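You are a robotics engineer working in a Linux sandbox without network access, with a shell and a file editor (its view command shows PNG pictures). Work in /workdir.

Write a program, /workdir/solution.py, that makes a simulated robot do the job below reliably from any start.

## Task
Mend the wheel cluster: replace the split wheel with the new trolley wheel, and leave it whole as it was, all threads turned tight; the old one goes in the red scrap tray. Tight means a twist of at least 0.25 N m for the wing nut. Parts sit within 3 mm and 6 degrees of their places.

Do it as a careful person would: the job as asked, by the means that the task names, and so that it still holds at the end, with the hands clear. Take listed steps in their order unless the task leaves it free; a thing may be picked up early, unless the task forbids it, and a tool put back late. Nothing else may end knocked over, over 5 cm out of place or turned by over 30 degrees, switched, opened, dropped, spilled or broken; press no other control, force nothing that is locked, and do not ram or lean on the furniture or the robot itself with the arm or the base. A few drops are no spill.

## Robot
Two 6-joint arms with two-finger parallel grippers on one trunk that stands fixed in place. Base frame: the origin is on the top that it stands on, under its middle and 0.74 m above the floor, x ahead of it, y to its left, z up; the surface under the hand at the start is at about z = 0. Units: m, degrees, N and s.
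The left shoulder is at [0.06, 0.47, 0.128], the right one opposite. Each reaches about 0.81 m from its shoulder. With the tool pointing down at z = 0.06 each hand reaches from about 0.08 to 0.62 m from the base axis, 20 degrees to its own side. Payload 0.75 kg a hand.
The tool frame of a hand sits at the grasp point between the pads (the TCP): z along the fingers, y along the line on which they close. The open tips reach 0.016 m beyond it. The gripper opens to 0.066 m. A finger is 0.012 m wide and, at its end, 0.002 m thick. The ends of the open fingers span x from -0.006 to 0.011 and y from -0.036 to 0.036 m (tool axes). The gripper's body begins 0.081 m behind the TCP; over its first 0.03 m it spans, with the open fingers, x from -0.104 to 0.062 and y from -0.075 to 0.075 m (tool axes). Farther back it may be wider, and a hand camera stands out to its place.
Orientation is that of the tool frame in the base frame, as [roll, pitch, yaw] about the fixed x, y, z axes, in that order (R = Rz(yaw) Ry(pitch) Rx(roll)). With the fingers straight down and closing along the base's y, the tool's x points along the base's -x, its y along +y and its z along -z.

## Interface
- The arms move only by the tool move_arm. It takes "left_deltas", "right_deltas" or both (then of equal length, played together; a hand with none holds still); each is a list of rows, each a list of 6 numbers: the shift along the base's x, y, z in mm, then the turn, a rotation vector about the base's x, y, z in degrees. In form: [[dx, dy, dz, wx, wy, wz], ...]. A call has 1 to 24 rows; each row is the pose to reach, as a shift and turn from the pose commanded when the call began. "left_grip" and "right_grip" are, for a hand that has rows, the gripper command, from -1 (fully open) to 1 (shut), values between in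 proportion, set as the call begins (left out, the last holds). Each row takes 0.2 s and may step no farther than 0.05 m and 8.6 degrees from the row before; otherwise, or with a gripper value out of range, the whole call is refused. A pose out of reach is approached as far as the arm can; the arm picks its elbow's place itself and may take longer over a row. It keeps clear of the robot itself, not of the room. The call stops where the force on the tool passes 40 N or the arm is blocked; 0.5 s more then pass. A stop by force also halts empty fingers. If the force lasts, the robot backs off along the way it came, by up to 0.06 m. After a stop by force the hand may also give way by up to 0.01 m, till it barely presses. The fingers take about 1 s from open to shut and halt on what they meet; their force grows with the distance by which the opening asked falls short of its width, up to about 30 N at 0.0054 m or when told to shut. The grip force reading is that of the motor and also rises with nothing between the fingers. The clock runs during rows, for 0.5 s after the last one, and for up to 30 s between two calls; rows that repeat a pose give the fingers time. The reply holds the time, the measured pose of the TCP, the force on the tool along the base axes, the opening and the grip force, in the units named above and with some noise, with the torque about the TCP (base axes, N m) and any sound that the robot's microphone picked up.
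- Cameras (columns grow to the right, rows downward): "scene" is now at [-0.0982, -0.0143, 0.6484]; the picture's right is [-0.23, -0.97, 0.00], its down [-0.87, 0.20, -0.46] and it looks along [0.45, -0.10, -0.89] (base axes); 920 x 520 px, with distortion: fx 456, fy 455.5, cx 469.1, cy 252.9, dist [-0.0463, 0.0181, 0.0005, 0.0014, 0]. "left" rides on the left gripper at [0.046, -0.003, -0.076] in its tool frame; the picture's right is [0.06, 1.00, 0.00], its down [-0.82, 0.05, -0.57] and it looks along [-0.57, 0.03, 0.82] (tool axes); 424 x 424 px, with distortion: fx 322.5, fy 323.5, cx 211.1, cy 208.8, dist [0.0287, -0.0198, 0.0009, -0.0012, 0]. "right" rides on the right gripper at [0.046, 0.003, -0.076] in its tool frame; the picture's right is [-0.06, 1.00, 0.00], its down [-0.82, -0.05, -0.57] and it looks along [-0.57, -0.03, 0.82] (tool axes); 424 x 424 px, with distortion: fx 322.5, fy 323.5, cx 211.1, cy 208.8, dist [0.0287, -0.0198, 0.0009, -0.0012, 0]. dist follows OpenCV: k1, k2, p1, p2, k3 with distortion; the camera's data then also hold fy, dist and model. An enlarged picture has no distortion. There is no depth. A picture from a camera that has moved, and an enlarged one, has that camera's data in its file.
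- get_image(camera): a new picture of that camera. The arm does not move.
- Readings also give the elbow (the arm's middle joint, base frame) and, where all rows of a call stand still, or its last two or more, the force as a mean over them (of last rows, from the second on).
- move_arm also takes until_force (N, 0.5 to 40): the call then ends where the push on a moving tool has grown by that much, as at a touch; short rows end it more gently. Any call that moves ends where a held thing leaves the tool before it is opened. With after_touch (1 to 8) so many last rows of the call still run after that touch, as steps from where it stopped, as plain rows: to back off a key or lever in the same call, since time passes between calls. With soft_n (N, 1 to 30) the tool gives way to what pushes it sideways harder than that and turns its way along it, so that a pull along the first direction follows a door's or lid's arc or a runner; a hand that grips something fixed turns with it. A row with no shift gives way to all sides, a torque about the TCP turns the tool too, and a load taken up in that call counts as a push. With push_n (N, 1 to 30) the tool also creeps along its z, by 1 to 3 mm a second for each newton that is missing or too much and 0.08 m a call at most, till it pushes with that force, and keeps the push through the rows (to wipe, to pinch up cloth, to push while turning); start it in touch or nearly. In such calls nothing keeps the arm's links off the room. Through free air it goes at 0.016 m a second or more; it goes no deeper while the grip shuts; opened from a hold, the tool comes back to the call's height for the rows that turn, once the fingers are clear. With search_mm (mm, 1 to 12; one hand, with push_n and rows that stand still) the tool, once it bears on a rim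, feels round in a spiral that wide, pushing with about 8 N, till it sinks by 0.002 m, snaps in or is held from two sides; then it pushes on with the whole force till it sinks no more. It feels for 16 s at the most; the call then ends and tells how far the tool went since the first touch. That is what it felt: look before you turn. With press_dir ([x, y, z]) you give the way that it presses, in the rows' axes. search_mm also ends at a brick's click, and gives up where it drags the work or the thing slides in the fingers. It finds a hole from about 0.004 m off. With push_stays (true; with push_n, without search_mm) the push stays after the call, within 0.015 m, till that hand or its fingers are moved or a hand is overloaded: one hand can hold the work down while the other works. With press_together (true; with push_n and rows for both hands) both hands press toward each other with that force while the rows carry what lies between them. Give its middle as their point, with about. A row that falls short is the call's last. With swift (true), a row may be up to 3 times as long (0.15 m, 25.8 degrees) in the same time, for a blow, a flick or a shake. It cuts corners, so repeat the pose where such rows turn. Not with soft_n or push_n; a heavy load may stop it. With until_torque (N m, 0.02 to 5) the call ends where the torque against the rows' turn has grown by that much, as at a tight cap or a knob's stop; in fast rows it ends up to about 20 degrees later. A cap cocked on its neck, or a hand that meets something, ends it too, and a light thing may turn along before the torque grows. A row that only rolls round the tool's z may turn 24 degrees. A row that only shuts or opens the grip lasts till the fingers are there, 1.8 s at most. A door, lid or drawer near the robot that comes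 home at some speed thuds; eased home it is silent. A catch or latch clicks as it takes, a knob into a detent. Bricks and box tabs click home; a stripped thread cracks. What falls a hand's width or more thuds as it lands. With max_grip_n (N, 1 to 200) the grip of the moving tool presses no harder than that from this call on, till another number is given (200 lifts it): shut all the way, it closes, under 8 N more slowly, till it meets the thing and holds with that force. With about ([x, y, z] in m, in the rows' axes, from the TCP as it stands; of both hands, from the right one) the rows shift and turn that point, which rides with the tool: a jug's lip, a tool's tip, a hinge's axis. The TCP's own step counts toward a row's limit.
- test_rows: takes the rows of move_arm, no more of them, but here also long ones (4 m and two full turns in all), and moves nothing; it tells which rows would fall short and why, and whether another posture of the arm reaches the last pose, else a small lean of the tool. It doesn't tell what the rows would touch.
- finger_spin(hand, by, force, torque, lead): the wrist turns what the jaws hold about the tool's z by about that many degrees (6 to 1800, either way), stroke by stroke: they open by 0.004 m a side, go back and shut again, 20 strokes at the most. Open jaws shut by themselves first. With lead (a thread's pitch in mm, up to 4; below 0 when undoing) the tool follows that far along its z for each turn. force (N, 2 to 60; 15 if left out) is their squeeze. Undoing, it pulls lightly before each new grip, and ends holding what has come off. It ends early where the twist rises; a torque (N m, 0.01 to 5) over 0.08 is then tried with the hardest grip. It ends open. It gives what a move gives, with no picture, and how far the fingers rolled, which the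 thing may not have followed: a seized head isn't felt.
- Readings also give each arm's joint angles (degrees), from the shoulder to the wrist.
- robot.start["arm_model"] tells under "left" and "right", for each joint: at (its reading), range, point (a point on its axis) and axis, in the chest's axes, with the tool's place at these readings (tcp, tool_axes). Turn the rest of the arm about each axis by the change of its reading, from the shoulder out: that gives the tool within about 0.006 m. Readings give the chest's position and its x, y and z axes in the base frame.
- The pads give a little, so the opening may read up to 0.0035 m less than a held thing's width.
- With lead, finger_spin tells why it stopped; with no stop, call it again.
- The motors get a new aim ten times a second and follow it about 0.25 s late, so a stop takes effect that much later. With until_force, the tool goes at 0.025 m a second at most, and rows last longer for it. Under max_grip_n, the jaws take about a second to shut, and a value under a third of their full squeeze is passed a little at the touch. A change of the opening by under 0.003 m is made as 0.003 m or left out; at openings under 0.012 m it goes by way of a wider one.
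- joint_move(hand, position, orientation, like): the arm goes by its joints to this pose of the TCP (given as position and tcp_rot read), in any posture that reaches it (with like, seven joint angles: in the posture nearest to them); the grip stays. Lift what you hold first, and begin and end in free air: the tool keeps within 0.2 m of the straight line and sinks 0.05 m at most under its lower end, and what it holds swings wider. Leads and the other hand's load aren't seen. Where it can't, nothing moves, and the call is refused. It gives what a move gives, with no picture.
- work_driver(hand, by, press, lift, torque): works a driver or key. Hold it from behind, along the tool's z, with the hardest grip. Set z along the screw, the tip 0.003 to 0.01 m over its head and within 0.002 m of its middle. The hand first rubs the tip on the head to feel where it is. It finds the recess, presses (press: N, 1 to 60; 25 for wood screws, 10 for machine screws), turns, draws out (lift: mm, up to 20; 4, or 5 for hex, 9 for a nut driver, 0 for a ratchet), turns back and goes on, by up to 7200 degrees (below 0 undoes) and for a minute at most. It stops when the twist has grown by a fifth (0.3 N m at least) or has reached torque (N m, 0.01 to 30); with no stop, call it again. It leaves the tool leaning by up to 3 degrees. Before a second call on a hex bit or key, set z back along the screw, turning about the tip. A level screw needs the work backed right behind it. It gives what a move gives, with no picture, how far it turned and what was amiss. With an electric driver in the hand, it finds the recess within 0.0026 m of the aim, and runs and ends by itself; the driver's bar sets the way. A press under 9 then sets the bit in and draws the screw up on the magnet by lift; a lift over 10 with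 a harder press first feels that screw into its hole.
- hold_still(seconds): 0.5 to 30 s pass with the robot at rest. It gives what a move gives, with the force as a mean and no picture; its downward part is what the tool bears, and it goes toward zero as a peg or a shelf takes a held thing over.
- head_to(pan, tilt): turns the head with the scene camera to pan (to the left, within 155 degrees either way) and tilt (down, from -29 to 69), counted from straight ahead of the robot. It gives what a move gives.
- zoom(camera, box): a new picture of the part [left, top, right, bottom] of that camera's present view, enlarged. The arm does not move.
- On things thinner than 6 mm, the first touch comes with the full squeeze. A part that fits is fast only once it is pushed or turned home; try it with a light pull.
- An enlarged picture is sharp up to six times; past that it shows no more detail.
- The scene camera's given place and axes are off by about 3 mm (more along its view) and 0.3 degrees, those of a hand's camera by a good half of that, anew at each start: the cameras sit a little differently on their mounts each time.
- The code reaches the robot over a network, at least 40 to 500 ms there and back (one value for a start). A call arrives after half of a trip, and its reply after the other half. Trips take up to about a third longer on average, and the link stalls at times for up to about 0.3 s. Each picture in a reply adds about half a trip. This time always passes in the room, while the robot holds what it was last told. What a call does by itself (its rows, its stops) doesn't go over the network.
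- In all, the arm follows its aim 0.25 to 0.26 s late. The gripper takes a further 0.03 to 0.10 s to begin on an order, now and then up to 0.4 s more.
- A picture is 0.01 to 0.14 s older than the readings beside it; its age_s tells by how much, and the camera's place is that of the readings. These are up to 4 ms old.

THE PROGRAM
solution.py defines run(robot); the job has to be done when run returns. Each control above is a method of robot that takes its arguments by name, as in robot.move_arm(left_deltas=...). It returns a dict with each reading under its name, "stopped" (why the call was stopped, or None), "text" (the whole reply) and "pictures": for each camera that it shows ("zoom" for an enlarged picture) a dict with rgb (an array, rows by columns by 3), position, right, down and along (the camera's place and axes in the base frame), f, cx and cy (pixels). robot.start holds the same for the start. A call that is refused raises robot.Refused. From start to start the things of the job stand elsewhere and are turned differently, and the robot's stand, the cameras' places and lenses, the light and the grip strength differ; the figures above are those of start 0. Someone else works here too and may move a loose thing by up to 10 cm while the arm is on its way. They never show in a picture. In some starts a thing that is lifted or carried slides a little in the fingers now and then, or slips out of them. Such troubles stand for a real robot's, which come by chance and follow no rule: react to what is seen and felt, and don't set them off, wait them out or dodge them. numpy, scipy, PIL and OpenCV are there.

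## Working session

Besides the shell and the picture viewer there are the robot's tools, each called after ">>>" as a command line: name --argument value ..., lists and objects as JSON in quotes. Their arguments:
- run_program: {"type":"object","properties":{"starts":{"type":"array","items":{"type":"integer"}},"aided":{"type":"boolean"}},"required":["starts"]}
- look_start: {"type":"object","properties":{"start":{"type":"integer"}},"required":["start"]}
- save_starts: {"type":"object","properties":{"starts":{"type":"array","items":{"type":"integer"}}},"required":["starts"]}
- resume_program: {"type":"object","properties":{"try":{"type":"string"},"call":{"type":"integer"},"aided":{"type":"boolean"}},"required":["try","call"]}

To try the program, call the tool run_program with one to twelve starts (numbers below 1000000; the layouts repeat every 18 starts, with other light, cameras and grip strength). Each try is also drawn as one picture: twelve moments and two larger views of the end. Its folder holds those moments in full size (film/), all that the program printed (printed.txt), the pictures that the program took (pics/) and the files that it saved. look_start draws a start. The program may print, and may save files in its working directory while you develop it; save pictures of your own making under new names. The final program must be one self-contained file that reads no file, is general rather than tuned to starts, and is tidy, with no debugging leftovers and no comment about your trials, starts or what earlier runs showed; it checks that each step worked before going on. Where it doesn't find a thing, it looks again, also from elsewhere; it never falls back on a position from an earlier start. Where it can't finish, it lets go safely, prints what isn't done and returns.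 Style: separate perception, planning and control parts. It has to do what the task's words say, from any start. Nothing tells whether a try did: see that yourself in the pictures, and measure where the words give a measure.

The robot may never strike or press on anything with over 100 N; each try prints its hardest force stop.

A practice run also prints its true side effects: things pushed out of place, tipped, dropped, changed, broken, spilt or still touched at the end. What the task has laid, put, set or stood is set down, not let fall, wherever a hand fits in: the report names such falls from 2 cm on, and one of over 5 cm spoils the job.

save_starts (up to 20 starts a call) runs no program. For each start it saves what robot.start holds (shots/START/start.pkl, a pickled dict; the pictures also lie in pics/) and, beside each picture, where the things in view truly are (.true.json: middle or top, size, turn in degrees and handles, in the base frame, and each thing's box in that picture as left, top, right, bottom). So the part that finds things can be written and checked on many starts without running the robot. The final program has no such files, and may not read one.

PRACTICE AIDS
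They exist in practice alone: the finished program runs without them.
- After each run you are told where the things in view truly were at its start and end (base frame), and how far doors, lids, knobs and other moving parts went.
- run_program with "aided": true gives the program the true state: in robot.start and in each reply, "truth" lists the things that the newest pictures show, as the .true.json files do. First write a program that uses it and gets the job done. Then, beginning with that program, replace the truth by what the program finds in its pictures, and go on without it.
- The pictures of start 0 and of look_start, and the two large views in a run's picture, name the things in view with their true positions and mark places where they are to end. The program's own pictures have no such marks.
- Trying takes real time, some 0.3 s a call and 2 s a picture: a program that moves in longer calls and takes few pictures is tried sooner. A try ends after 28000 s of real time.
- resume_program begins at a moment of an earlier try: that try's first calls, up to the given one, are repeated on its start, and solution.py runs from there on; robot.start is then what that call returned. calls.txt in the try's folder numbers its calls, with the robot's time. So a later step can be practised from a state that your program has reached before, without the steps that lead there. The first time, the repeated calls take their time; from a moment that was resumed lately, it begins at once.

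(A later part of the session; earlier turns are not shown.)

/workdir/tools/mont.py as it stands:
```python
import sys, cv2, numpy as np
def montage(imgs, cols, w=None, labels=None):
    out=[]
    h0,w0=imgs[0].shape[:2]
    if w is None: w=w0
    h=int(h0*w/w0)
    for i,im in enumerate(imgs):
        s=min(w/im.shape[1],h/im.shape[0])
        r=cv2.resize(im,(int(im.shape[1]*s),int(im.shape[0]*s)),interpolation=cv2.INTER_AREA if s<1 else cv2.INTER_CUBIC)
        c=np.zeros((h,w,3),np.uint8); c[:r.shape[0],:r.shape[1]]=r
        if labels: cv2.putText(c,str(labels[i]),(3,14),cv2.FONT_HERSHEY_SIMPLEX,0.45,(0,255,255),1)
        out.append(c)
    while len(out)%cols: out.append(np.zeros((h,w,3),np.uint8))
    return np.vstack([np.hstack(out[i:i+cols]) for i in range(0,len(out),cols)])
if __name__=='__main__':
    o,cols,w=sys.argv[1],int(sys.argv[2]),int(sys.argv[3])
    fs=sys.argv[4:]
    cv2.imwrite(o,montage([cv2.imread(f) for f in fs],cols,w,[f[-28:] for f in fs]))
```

View /workdir/view/m1.png

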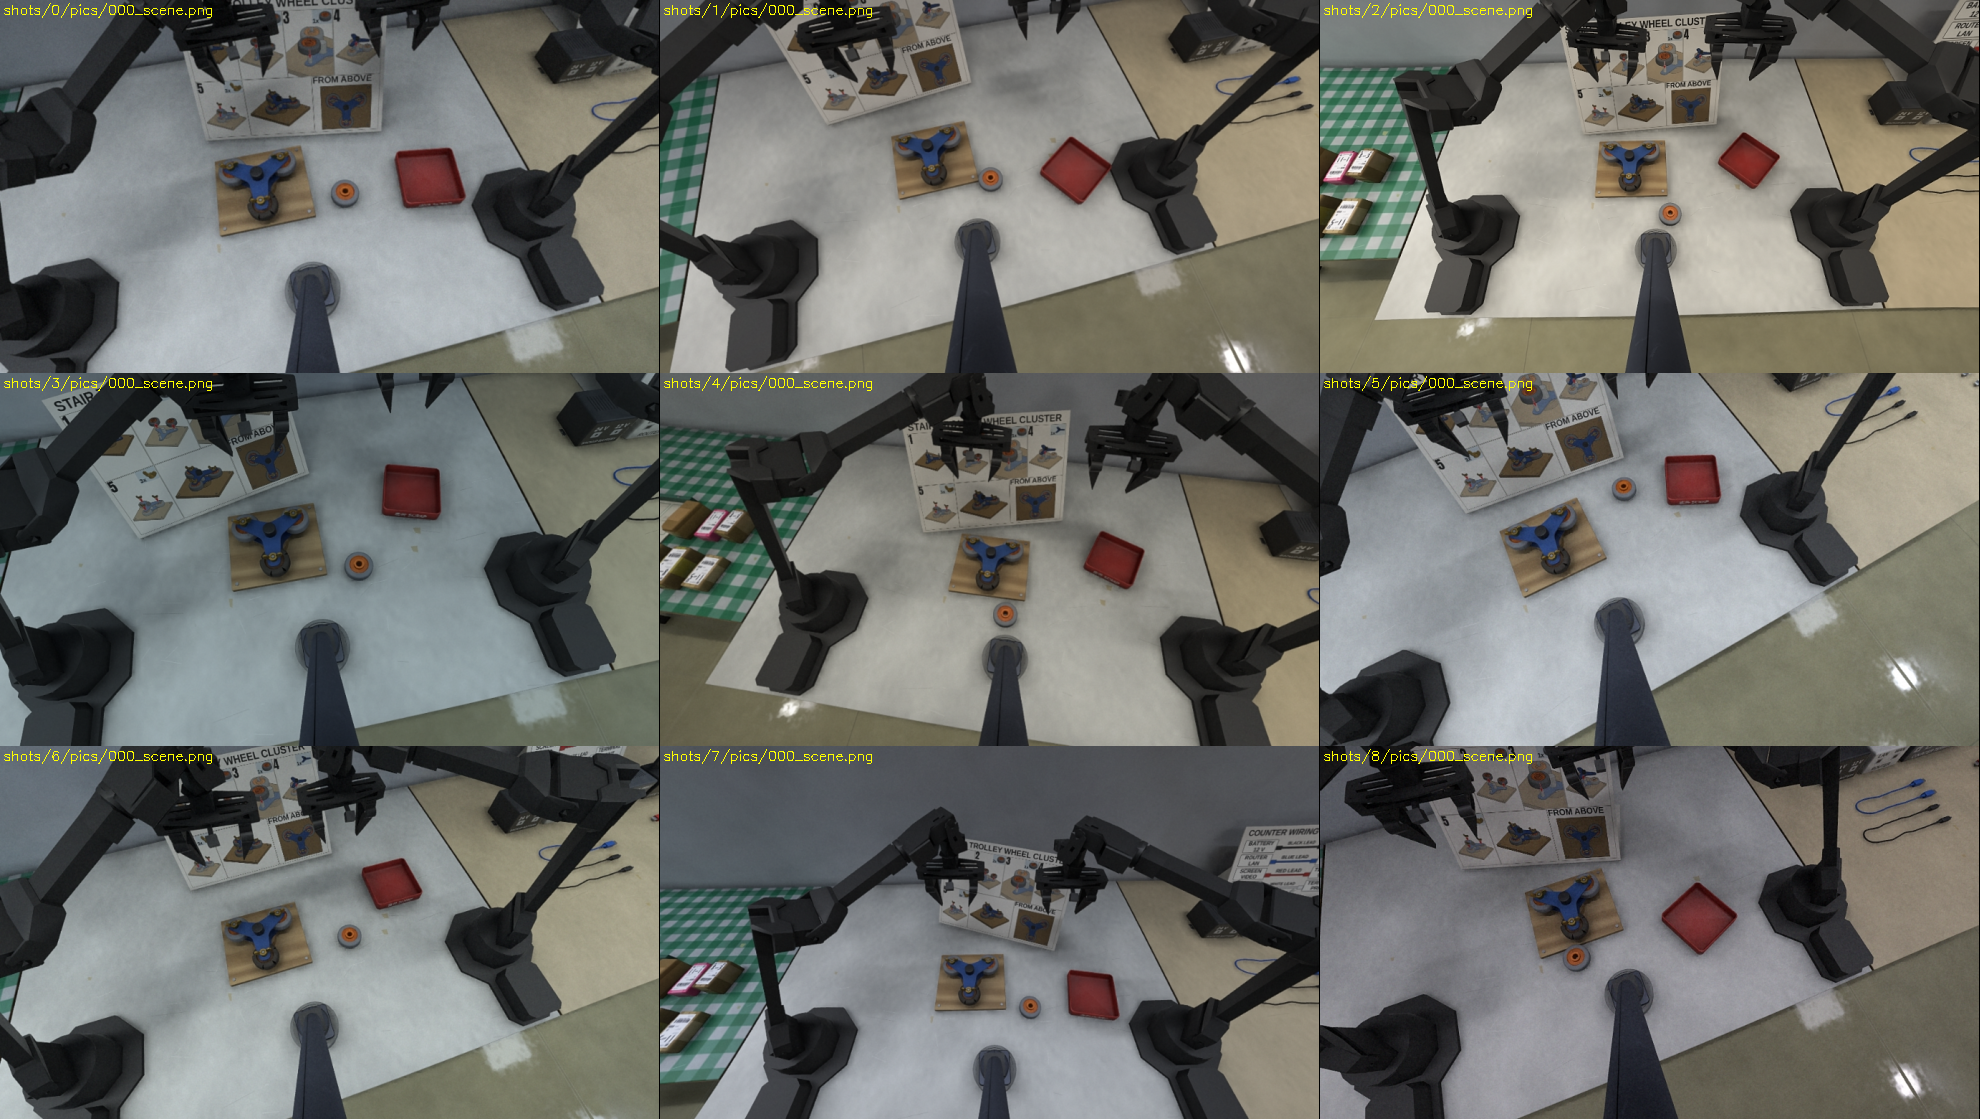

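View /workdir/view/m2.png

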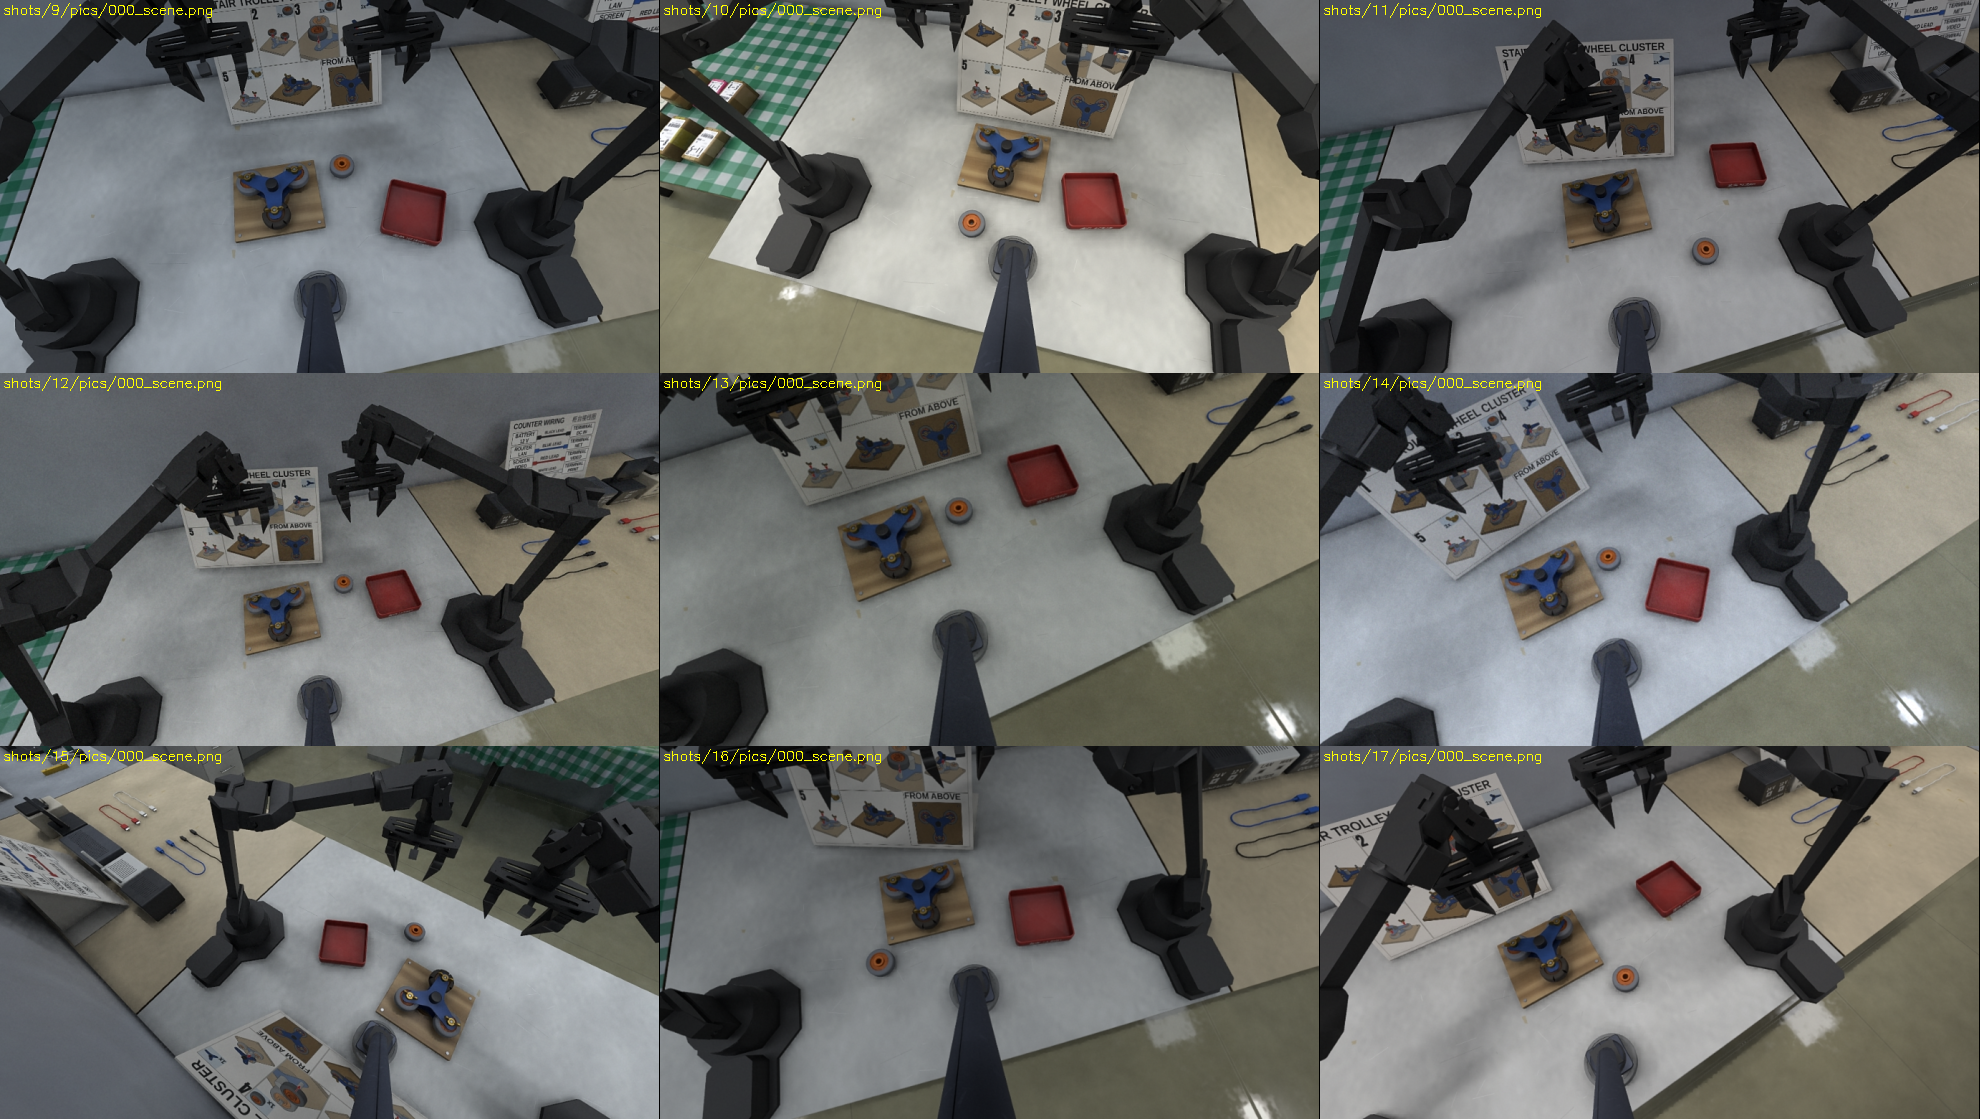

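```bash
cd /workdir; cat > solution.py <<'E'
import numpy as np, os, time
def run(robot):
    print(os.getcwd(), [m for m in dir(robot) if not m.startswith('_')])
    print(robot.start.keys())
    print(robot.start.get('truth'))
    r=robot.zoom(camera='scene', box=[295,190,455,330])
    print({k:v for k,v in r.items() if k!='pictures'})
    print({k:{kk:(vv if kk!='rgb' else vv.shape) for kk,vv in v.items()} for k,v in r['pictures'].items()})
    r=robot.zoom(camera='scene', box=[450,240,520,300])
    r=robot.zoom(camera='scene', box=[335,255,405,315])
    # move arms out of the way
    rows=[[-10*i,15*i,0,0,0,0] for i in range(1,13)]
    rowsr=[[-10*i,-5*i,0,0,0,0] for i in range(1,13)]
    r=robot.move_arm(left_deltas=rows,right_deltas=rowsr)
    print(r['text'], r['pictures'].keys(), r.keys())
    r=robot.head_to(pan=-5,tilt=45)
    print(r['text'], r['pictures'].keys())
    r=robot.get_image(camera='scene')
    r=robot.zoom(camera='scene', box=[280,130,620,340])
E
```

```text
(no output)
```

>>> run_program --starts '[0]' --aided true

```text
start 0: the program ran to its end; ended at 5 s after 7 calls; force stops 0; side effects: none; picture: runs/002_start0/film.png
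truly, at the start (base frame, m): trolley wheel middle [0.27, 0.013, 0.047], turned -90.0 degrees; trolley wheel middle [0.27, 0.117, 0.047], turned -90.0 degrees; trolley wheel middle [0.184, -0.106, 0.014], turned 33.0 degrees; star plate middle [0.225, 0.065, 0.073], turned -90.0 degrees; wing nut middle [0.27, 0.013, 0.075], turned -90.0 degrees; wing nut middle [0.27, 0.117, 0.075], turned -90.0 degrees; wing nut middle [0.18, 0.065, 0.075], turned -90.0 degrees; split wheel middle [0.18, 0.065, 0.047], turned -90.0 degrees; red scrap tray top [0.181, -0.294, 0.004], turned -98.0 degrees; wheel cluster leaflet middle [0.459, -0.04, 0.133], turned -99.0 degrees; scrap tray middle [0.181, -0.294, 0.015], turned -98.0 degrees
truly, at the end (base frame, m): trolley wheel middle [0.27, 0.013, 0.047], turned -90.0 degrees; trolley wheel middle [0.27, 0.117, 0.047], turned -90.0 degrees; trolley wheel middle [0.184, -0.106, 0.014], turned 33.0 degrees; star plate middle [0.225, 0.065, 0.073], turned -90.0 degrees; wing nut middle [0.27, 0.013, 0.075], turned -90.0 degrees; wing nut middle [0.27, 0.117, 0.075], turned -90.0 degrees; wing nut middle [0.18, 0.065, 0.075], turned -90.0 degrees; split wheel middle [0.18, 0.065, 0.047], turned -90.0 degrees; red scrap tray top [0.181, -0.294, 0.004], turned -98.0 degrees; scrap tray middle [0.181, -0.294, 0.015], turned -98.0 degrees; wheel cluster leaflet middle [0.459, -0.04, 0.133], turned -99.0 degrees
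crap tray', 'centre': [0.181, -0.294, 0.015], 'size': [0.13, 0.13, 0.03], 'yaw': -98.0, 'tilt': 0, 'foot_top_z': [0.0, 0.03]}]}
{'zoom': {'position': array([-0.0982, -0.0143,  0.6484]), 'right': array([-0.2251, -0.9743,  0.    ]), 'down': array([-0.8666,  0.2002, -0.4572]), 'along': array([ 0.4454, -0.1029, -0.8894]), 'f': 1669.6, 'cx': 807.4, 'cy': 232.6, 'age_s': 0.045, 'rgb': (518, 920, 3)}}
time: 3.6
left_position: [0.2316, 0.2293, 0.2453]
left_tcp_rot: [179.3, -0.6, 179.9]
left_contact_force: [4.8, -7.0, 4.9]
left_moment: [0.15, 0.05, 0.0]
left_opening: 0.066
left_gripper_force: 0.1
left_joint angles: [54.5, -11.4, 0.0, 99.2, 0.1, 93.1, 54.3]
left_elbow: [0.0597, 0.4711, 0.4339]
right_position: [0.2325, -0.2897, 0.245]
right_tcp_rot: [-179.8, -0.4, -179.9]
right_contact_force: [6.3, 5.9, 3.9]
right_moment: [0.14, -0.17, 0.01]
right_opening: 0.066
right_gripper_force: 0.1
right_joint angles: [46.1, -20.4, 0.0, 107.6, 0.2, 93.2, 45.9]
right_elbow: [0.0259, -0.5051, 0.4298]
left joints allow a turn about the tool's z of: [230.0, -120.0]
right joints allow a turn about the tool's z of: [120.0, -220.0]
chest position: [0.0, 0.0, 0.1281]
chest axes: [[1.0, 0.0, 0.0], [0.0, 1.0, 0.0], [0.0, 0.0, 1.0]]
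head pan, tilt: [-13.0, 62.8] dict_keys([]) dict_keys(['stopped', 'text', 'time', 'left_position', 'left_tcp_rot', 'left_contact_force', 'left_moment', 'left_opening', 'left_gripper_force', 'left_joint angles', 'left_elbow', 'right_position', 'right_tcp_rot', 'right_contact_force', 'right_moment', 'right_opening', 'right_gripper_force', 'right_joint angles', 'right_elbow', "left joints allow a turn about the tool's z of", "right joints allow a turn about the tool's z of", 'chest position', 'chest axes', 'head pan, tilt', 'truth', 'pictures'])
time: 5.0
left_position: [0.2312, 0.2303, 0.2449]
left_tcp_rot: [179.2, -0.6, 179.9]
left_contact_force: [4.4, -6.8, 4.4]
left_moment: [0.19, 0.07, 0.02]
left_opening: 0.066
left_gripper_force: 0.0
left_joint angles: [54.4, -11.5, 0.0, 99.5, 0.1, 93.1, 54.3]
left_elbow: [0.0591, 0.471, 0.434]
right_position: [0.2316, -0.29, 0.2445]
right_tcp_rot: [-179.8, -0.5, -179.8]
right_contact_force: [6.6, 4.5, 3.0]
right_moment: [0.1, -0.17, 0.04]
right_opening: 0.066
right_gripper_force: 0.1
right_joint angles: [46.3, -20.5, 0.0, 107.7, 0.2, 93.3, 46.1]
right_elbow: [0.0259, -0.5051, 0.4298]
chest position: [0.0, 0.0, 0.1281]
chest axes: [[1.0, 0.0, 0.0], [0.0, 1.0, 0.0], [0.0, 0.0, 1.0]]
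head pan, tilt: [-5.0, 45.1] dict_keys([])
```

```bash
cd /workdir; ls -R runs | head -60; cat runs/002_start0/calls.txt; head -c 1500 runs/002_start0/printed.txt
```

```text
runs:
002_start0

runs/002_start0:
calls.txt
film
film.png
pics
printed.txt
solution.py

runs/002_start0/film:
00_0s.png
01_0s.png
02_0s.png
03_5s.png
04_5s.png
05_5s.png
06_5s.png
07_5s.png
08_5s.png
09_5s.png
10_5s.png
11_5s.png

runs/002_start0/pics:
000_left.json
000_left.png
000_right.json
000_right.png
000_scene.json
000_scene.png
001_zoom.json
001_zoom.png
002_zoom.json
002_zoom.png
003_zoom.json
003_zoom.png
006_scene.json
006_scene.png
007_zoom.json
007_zoom.png
1 0.1 s zoom
2 0.3 s zoom
3 0.5 s zoom
4 3.6 s move_arm
5 5.0 s head_to
6 5.1 s get_image
7 5.3 s zoom
/workdir/runs/002_start0 ['Refused', 'start']
dict_keys(['stopped', 'text', 'time', 'left_position', 'left_tcp_rot', 'left_contact_force', 'left_moment', 'left_opening', 'left_gripper_force', 'left_joint angles', 'left_elbow', 'right_position', 'right_tcp_rot', 'right_contact_force', 'right_moment', 'right_opening', 'right_gripper_force', 'right_joint angles', 'right_elbow', 'chest position', 'chest axes', 'head pan, tilt', 'truth', 'pictures', 'arm_model'])
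[{'name': 'trolley wheel', 'centre': [0.27, 0.013, 0.047], 'size': [0.06, 0.06, 0.028], 'yaw': -90.0, 'tilt': 0, 'foot_top_z': [0.033, 0.061]}, {'name': 'trolley wheel', 'centre': [0.27, 0.117, 0.047], 'size': [0.06, 0.06, 0.028], 'yaw': -90.0, 'tilt': 0, 'foot_top_z': [0.033, 0.061]}, {'name': 'trolley wheel', 'centre': [0.184, -0.106, 0.014], 'size': [0.06, 0.06, 0.028], 'yaw': 33.0, 'tilt': 0, 'foot_top_z': [0.0, 0.028]}, {'name': 'star plate', 'centre': [0.225, 0.065, 0.073], 'size': [0.13, 0.116, 0.021], 'yaw': -90.0, 'tilt': 0, 'foot_top_z': [0.062, 0.083]}, {'name': 'wing nut', 'centre': [0.27, 0.013, 0.075], 'size': [0.038, 0.016, 0.02], 'yaw': -90.0, 'tilt': 0, 'foot_top_z': [0.065, 0.085]}, {'name': 'wing nut', 'centre': [0.27, 0.117, 0.075], 'size': [0.038, 0.016, 0.02], 'yaw': -90.0, 'tilt': 0, 'foot_top_z': [0.065, 0.085]}, {'name': 'wing nut', 'centre': [0.18, 0.065, 0.075], 'size': [0.038, 0.016, 0.02], 'yaw': -90.0, 'tilt': 0, 'foot_top_z': [0.065, 0.085]}, {'name': 'split wheel', 'centre': [0.18, 0.065, 0
```

View /workdir/runs/002_start0/pics/001_zoom.png

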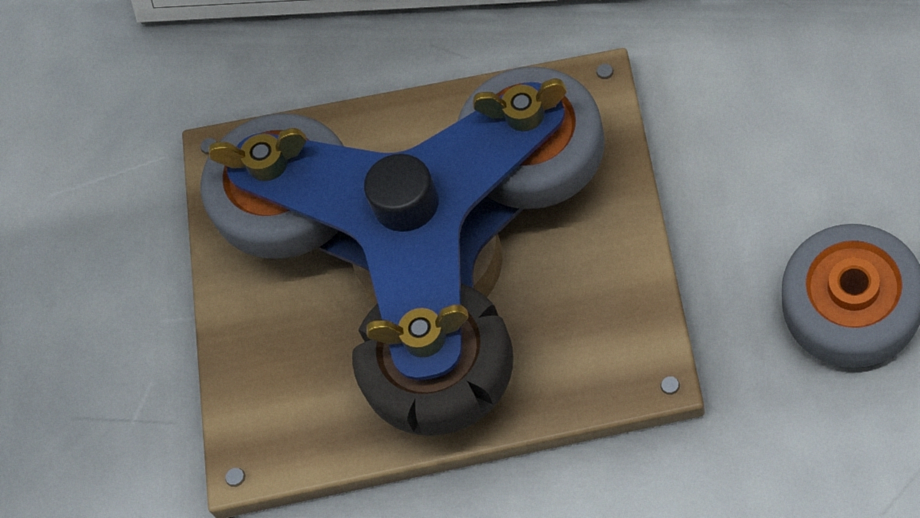

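View /workdir/runs/002_start0/pics/007_zoom.png

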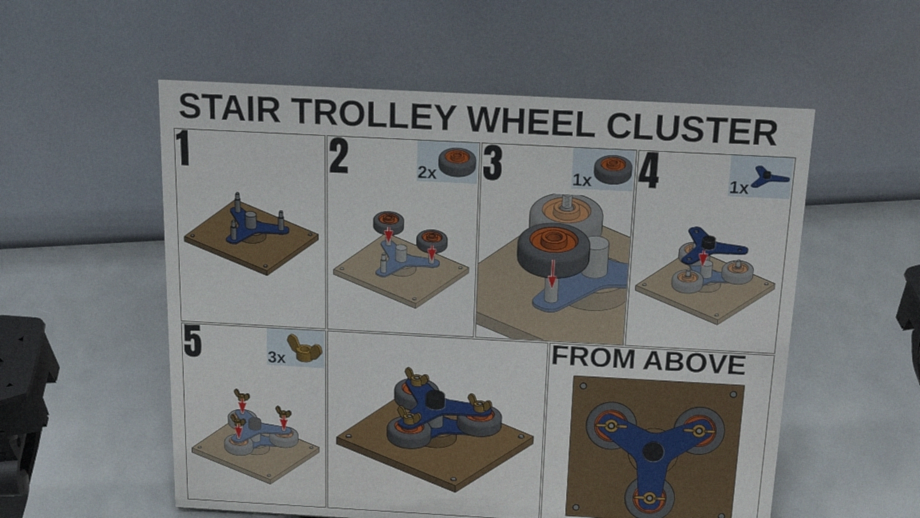

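View /workdir/runs/002_start0/film.png

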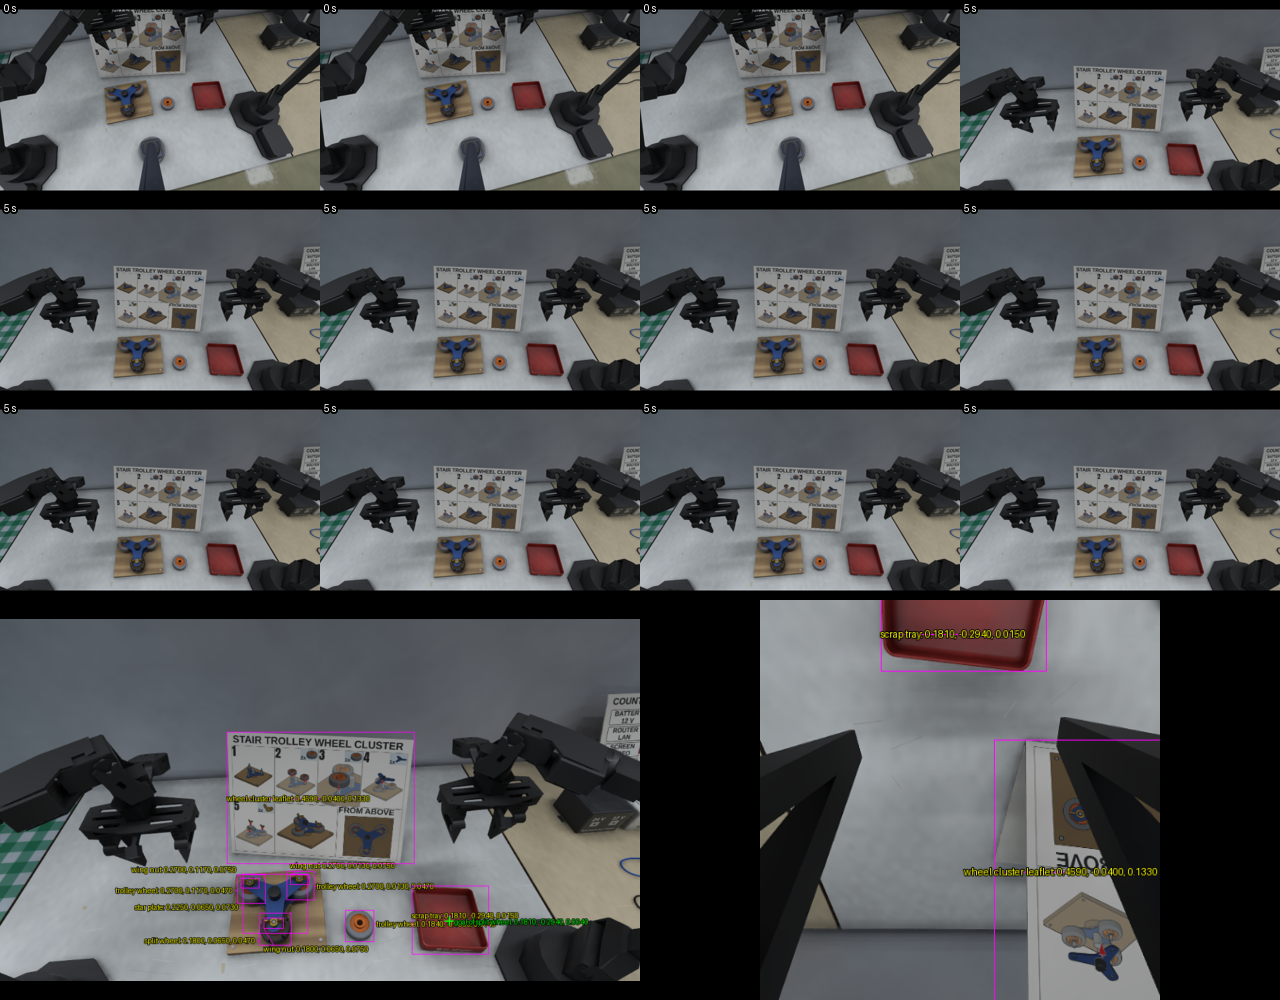

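View /workdir/runs/002_start0/pics/003_zoom.png

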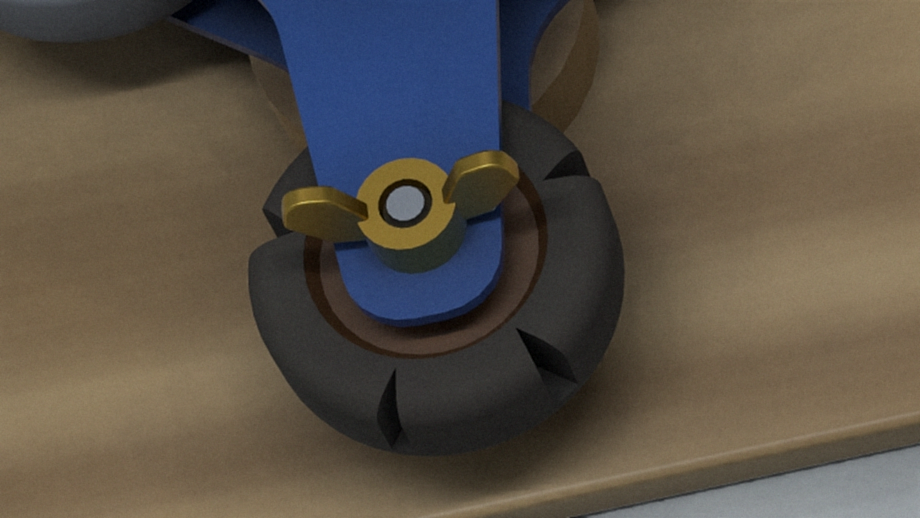

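```bash
mkdir -p /workdir/dev; cd /workdir; cat > dev/base.py <<'E'
import numpy as np, pickle, os
from scipy.spatial.transform import Rotation as Rot
def Rz(a): return Rot.from_euler('z',a,degrees=True).as_matrix()
DOWN=np.diag([-1.,1.,-1.])
class Rec:
    def __init__(s,robot):
        s.r=robot; s.log=[('start',{},robot.start)]; s.last=robot.start; s.Refused=robot.Refused; s.start=robot.start
    def __getattr__(s,n):
        def f(**k):
            o=getattr(s.r,n)(**k); s.log.append((n,k,o))
            if 'left_position' in o: s.last=o
            return o
        return f
    def save(s,name='log.pkl'): pickle.dump(s.log,open(name,'wb'))
def pose(r,h): return np.array(r[h+'_position']), Rot.from_euler('xyz',r[h+'_tcp_rot'],degrees=True).as_matrix()
def rel(rb,h,d,w,grip=None,step=0.03,hold=0,**kw):
    d=np.array(d,float); w=np.array(w,float)
    n=int(max(1,np.ceil(np.linalg.norm(d)/step),np.ceil(np.linalg.norm(w)/8.0)))
    k=int(np.ceil((n+hold)/24))
    for j in range(k):
        m=int(np.ceil(n/k))
        rows=[list(np.r_[d*1000,w]/k*(i+1)/m) for i in range(m)]
        if j==k-1: rows+= [rows[-1]]*min(hold,24-m)
        a={h+'_deltas':rows}
        if grip is not None: a[h+'_grip']=grip
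        r=rb.move_arm(**a,**kw)
        if r['stopped']: print('stopped',r['stopped']); break
    return r
def goto(rb,h,p,R,it=1,**kw):
    for i in range(it):
        p0,R0=pose(rb.last,h)
        r=rel(rb,h,np.array(p)-p0,Rot.from_matrix(R@R0.T).as_rotvec(degrees=True),**kw)
    return r
E
cat > solution.py <<'E'
import sys; sys.path.insert(0,'/workdir/dev')
from base import *
def run(robot):
    rb=Rec(robot)
    C=np.array([0.24,0.065,0])
    goto(rb,'right',[0.2,-0.3,0.25],DOWN)
    def view(yaw,back,z,side=0,grip=None):
        R=Rz(yaw)@DOWN
        p=C+R[:,0]*back+R[:,1]*side+[0,0,z]
        for i in range(2):
            r=goto(rb,'left',p,R,grip=grip,hold=1)
            print(yaw,np.round((pose(r,'left')[0]-p)*1000,1),r['left_tcp_rot'],r['left_contact_force'],r['left_joint angles'])
        rb.get_image(camera='left')
    view(0,0.07,0.2)
    view(0,0.06,0.15)
    view(0,0.06,0.115)
    rb.zoom(camera='left',box=[130,20,290,180])
    rb.get_image(camera='scene')
    view(0,0.06,0.115,grip=0)
    view(0,0.06,0.115,grip=1)
    rb.hold_still(seconds=1)
    rb.get_image(camera='left')
    view(0,0.06,0.15,grip=-1)
    for y in (-40,-80,-120,-160,-200): view(y,0.06,0.14)
    for y in (-100,0,40,80,110): view(y,0.06,0.14)
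    rb.save()
E
```

```text
(no output)
```

>>> run_program --starts '[6]' --aided true

```text
start 6: the program ran to its end; ended at 49 s after 53 calls; force stops 0; side effects: none; picture: runs/003_start6/film.png
truly, at the start (base frame, m): trolley wheel middle [0.27, 0.013, 0.047], turned -90.0 degrees; trolley wheel middle [0.27, 0.117, 0.047], turned -90.0 degrees; trolley wheel middle [0.185, -0.141, 0.014], turned 123.0 degrees; star plate middle [0.225, 0.065, 0.073], turned -90.0 degrees; wing nut middle [0.27, 0.013, 0.075], turned -90.0 degrees; wing nut middle [0.27, 0.117, 0.075], turned -90.0 degrees; wing nut middle [0.18, 0.065, 0.075], turned -90.0 degrees; split wheel middle [0.18, 0.065, 0.047], turned -90.0 degrees; red scrap tray top [0.304, -0.303, 0.004], turned -90.0 degrees; scrap tray middle [0.304, -0.303, 0.015], turned -90.0 degrees; wheel cluster leaflet middle [0.561, 0.029, 0.133], turned -89.0 degrees
truly, at the end (base frame, m): trolley wheel middle [0.27, 0.013, 0.047], turned -90.0 degrees; trolley wheel middle [0.27, 0.117, 0.047], turned -90.0 degrees; trolley wheel middle [0.185, -0.141, 0.014], turned 123.0 degrees; star plate middle [0.225, 0.065, 0.073], turned -90.0 degrees; wing nut middle [0.27, 0.013, 0.075], turned -90.0 degrees; wing nut middle [0.27, 0.117, 0.075], turned -90.0 degrees; wing nut middle [0.18, 0.065, 0.075], turned -90.0 degrees; split wheel middle [0.18, 0.065, 0.047], turned -90.0 degrees; red scrap tray top [0.304, -0.303, 0.004], turned -90.0 degrees; scrap tray middle [0.304, -0.303, 0.015], turned -90.0 degrees; wheel cluster leaflet middle [0.561, 0.029, 0.133], turned -89.0 degrees
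0.1, -179.9] [0.6, -1.2, 1.5] [73.5, 15.3, 0.0, 92.1, 0.1, 72.9, 73.5]
0 [-1.3  2.5 -2.7] [179.2, -0.5, -179.9] [-2.1, 4.8, -2.2] [73.4, 15.3, 0.0, 92.1, 0.3, 73.5, 73.4]
0 [-0.1  1.9 -2.5] [179.4, -0.2, 179.9] [-0.2, 3.5, -2.4] [73.4, 15.3, 0.0, 92.0, 0.0, 73.4, 73.2]
0 [  0.7  -0.9 -11.4] [178.9, -0.4, 179.9] [0.1, 0.2, -6.6] [73.4, 14.9, 0.0, 87.5, 0.1, 78.8, 73.2]
0 [ 0.7 -0.1  0.8] [179.9, 0.2, 179.9] [0.9, -2.7, -3.6] [73.4, 13.6, 0.0, 87.0, -0.1, 79.5, 73.3]
-40 [ 0.1 -4.4  6.6] [-178.2, -1.1, 140.2] [3.9, -11.0, 2.0] [69.1, 8.4, 0.0, 95.1, 2.1, 76.6, 28.7]
-40 [0.5 0.8 0.4] [-179.9, -0.1, 139.6] [4.2, -11.0, 1.5] [69.7, 7.8, 0.0, 97.1, 0.2, 75.2, 29.3]
-80 [-1.6 -0.5 -0.1] [-178.5, 0.0, 100.3] [2.9, -7.9, -0.6] [63.4, 7.3, 0.0, 97.9, 1.4, 75.4, -16.7]
-80 [1.7 0.6 0. ] [-179.5, -0.1, 100.0] [4.7, -10.3, 1.0] [63.4, 7.2, 0.0, 97.9, 0.4, 75.1, -16.7]
-120 [-3.1  3.   8.4] [179.8, 1.5, 60.0] [-6.0, 8.5, -4.1] [58.8, 10.0, 0.0, 92.6, 1.2, 76.6, -61.4]
-120 [1.  1.4 0.2] [-179.9, 0.0, 60.0] [-4.5, 9.0, -1.9] [59.0, 11.6, 0.0, 92.0, 0.1, 76.6, -61.1]
-160 [-1.7 -1.1 -0.6] [179.9, 0.9, 20.1] [-7.1, 10.3, -2.9] [58.3, 19.5, 0.0, 80.5, 0.9, 80.1, -101.8]
-160 [ 1.6 -0.3 -0.4] [-179.9, 0.0, 19.9] [-5.2, 7.5, -2.8] [58.3, 19.7, 0.0, 80.1, 0.0, 80.3, -101.9]
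-200 [2.  1.2 0. ] [179.9, 0.4, -19.8] [-6.6, 12.8, -3.6] [60.5, 26.9, 0.0, 68.6, 0.3, 84.7, -139.3]
-200 [ 0.  -0.7 -0.4] [-179.9, 0.2, -20.2] [-4.1, 8.0, -1.4] [60.9, 27.0, 0.0, 68.5, 0.0, 84.7, -139.3]
-100 [ 0.8 -3.1 -8.3] [-179.3, -2.7, 79.8] [5.6, -10.7, 1.1] [61.9, 11.3, 0.0, 94.0, -1.2, 77.2, -38.1]
-100 [-1.7 -1.2 -0.2] [179.7, 0.0, 80.0] [4.0, -10.0, 0.3] [61.6, 8.7, 0.0, 96.0, -0.2, 75.1, -38.4]
0 [1.3 5.7 9.3] [178.0, 1.5, 179.9] [-2.6, 10.6, -2.8] [74.0, 13.6, 0.0, 87.4, -1.9, 80.6, 74.3]
0 [-1.2 -4.   6. ] [-179.4, 0.5, -179.7] [-0.2, -2.2, 4.1] [74.0, 13.8, 0.0, 87.7, -0.3, 77.8, 74.3]
40 [-1.6  3.8 -6.3] [179.3, 0.1, -140.7] [-4.4, 11.1, -3.0] [73.2, 21.6, 0.0, 78.2, 0.2, 80.7, 112.4]
40 [ 0.2 -0.8 -0.1] [-180.0, 0.0, -139.7] [-4.2, 12.7, -4.1] [73.2, 22.0, 0.0, 76.5, 0.0, 81.6, 113.4]
80 [-0.2 -1.2 -0.8] [-179.8, 0.4, -99.8] [-5.5, 14.6, -5.1] [70.1, 28.9, 0.0, 65.6, -0.4, 85.8, 150.3]
80 [ 1.2 -0.7 -0.8] [-179.9, 0.4, -99.7] [-3.0, 5.5, -0.7] [69.9, 28.9, 0.0, 65.5, -0.2, 85.9, 150.2]
110 [-0.1  1.5  1.6] [-179.8, -0.4, -71.5] [-6.3, 14.0, -4.2] [66.5, 29.8, 0.0, 63.6, -0.2, 86.2, 175.0]
110 [0.4 1.6 1.7] [-179.8, -0.4, -71.4] [-5.8, 11.4, -2.2] [66.5, 29.8, 0.0, 63.5, -0.2, 86.2, 175.0]
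```

```bash
cd /workdir; head -12 runs/003_start6/printed.txt; ls runs/003_start6/pics/*.png; python3 tools/mont.py view/m1.png 4 424 $(ls runs/003_start6/pics/*.png | grep -v 000_ | grep -v scene)
```

```text
0 [ 0.6 -0.4 -6.7] [178.9, -0.1, 180.0] [4.2, -12.1, 3.2] [74.8, 12.8, 0.0, 79.9, -0.1, 88.4, 74.8]
0 [ 0.5 -0.6 -0.5] [-179.9, 0.2, -180.0] [3.8, -13.2, 3.6] [74.8, 11.9, 0.0, 80.0, -0.2, 88.0, 74.8]
0 [-3.   2.1  9.9] [-178.9, 0.3, -180.0] [1.0, -7.5, 3.5] [73.8, 11.8, 0.0, 87.7, 0.1, 79.3, 73.8]
0 [-0.9  2.5  5.5] [-179.5, 0.1, -180.0] [-1.7, 2.9, 1.6] [73.5, 12.4, 0.0, 87.8, 0.1, 79.3, 73.5]
0 [ 0.4 -1.5  2.2] [-179.5, 0.1, -179.9] [0.2, -2.0, 3.6] [73.5, 14.9, 0.0, 91.7, 0.1, 72.9, 73.5]
0 [ 0.8 -1.1 -1. ] [-179.9, 0.2, -180.0] [0.2, -0.1, 2.8] [73.5, 15.3, 0.0, 91.8, -0.1, 72.8, 73.5]
0 [ 0.7  0.3 -2.5] [179.8, 0.1, 180.0] [0.4, -2.0, 2.1] [73.5, 15.3, 0.0, 92.1, -0.1, 72.8, 73.5]
0 [-0.4  0.3 -2.7] [179.8, -0.1, -179.9] [0.6, -1.2, 1.5] [73.5, 15.3, 0.0, 92.1, 0.1, 72.9, 73.5]
0 [-1.3  2.5 -2.7] [179.2, -0.5, -179.9] [-2.1, 4.8, -2.2] [73.4, 15.3, 0.0, 92.1, 0.3, 73.5, 73.4]
0 [-0.1  1.9 -2.5] [179.4, -0.2, 179.9] [-0.2, 3.5, -2.4] [73.4, 15.3, 0.0, 92.0, 0.0, 73.4, 73.2]
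0 [  0.7  -0.9 -11.4] [178.9, -0.4, 179.9] [0.1, 0.2, -6.6] [73.4, 14.9, 0.0, 87.5, 0.1, 78.8, 73.2]
0 [ 0.7 -0.1  0.8] [179.9, 0.2, 179.9] [0.9, -2.7, -3.6] [73.4, 13.6, 0.0, 87.0, -0.1, 79.5, 73.3]
runs/003_start6/pics/000_left.png
runs/003_start6/pics/000_right.png
runs/003_start6/pics/000_scene.png
runs/003_start6/pics/004_left.png
runs/003_start6/pics/008_left.png
runs/003_start6/pics/011_left.png
runs/003_start6/pics/012_zoom.png
runs/003_start6/pics/013_scene.png
runs/003_start6/pics/016_left.png
runs/003_start6/pics/019_left.png
runs/003_start6/pics/022_left.png
runs/003_start6/pics/025_left.png
runs/003_start6/pics/029_left.png
runs/003_start6/pics/032_left.png
runs/003_start6/pics/036_left.png
runs/003_start6/pics/039_left.png
runs/003_start6/pics/043_left.png
runs/003_start6/pics/046_left.png
runs/003_start6/pics/050_left.png
runs/003_start6/pics/053_left.png
runs/003_start6/pics/057_left.png
runs/003_start6/pics/060_left.png
```

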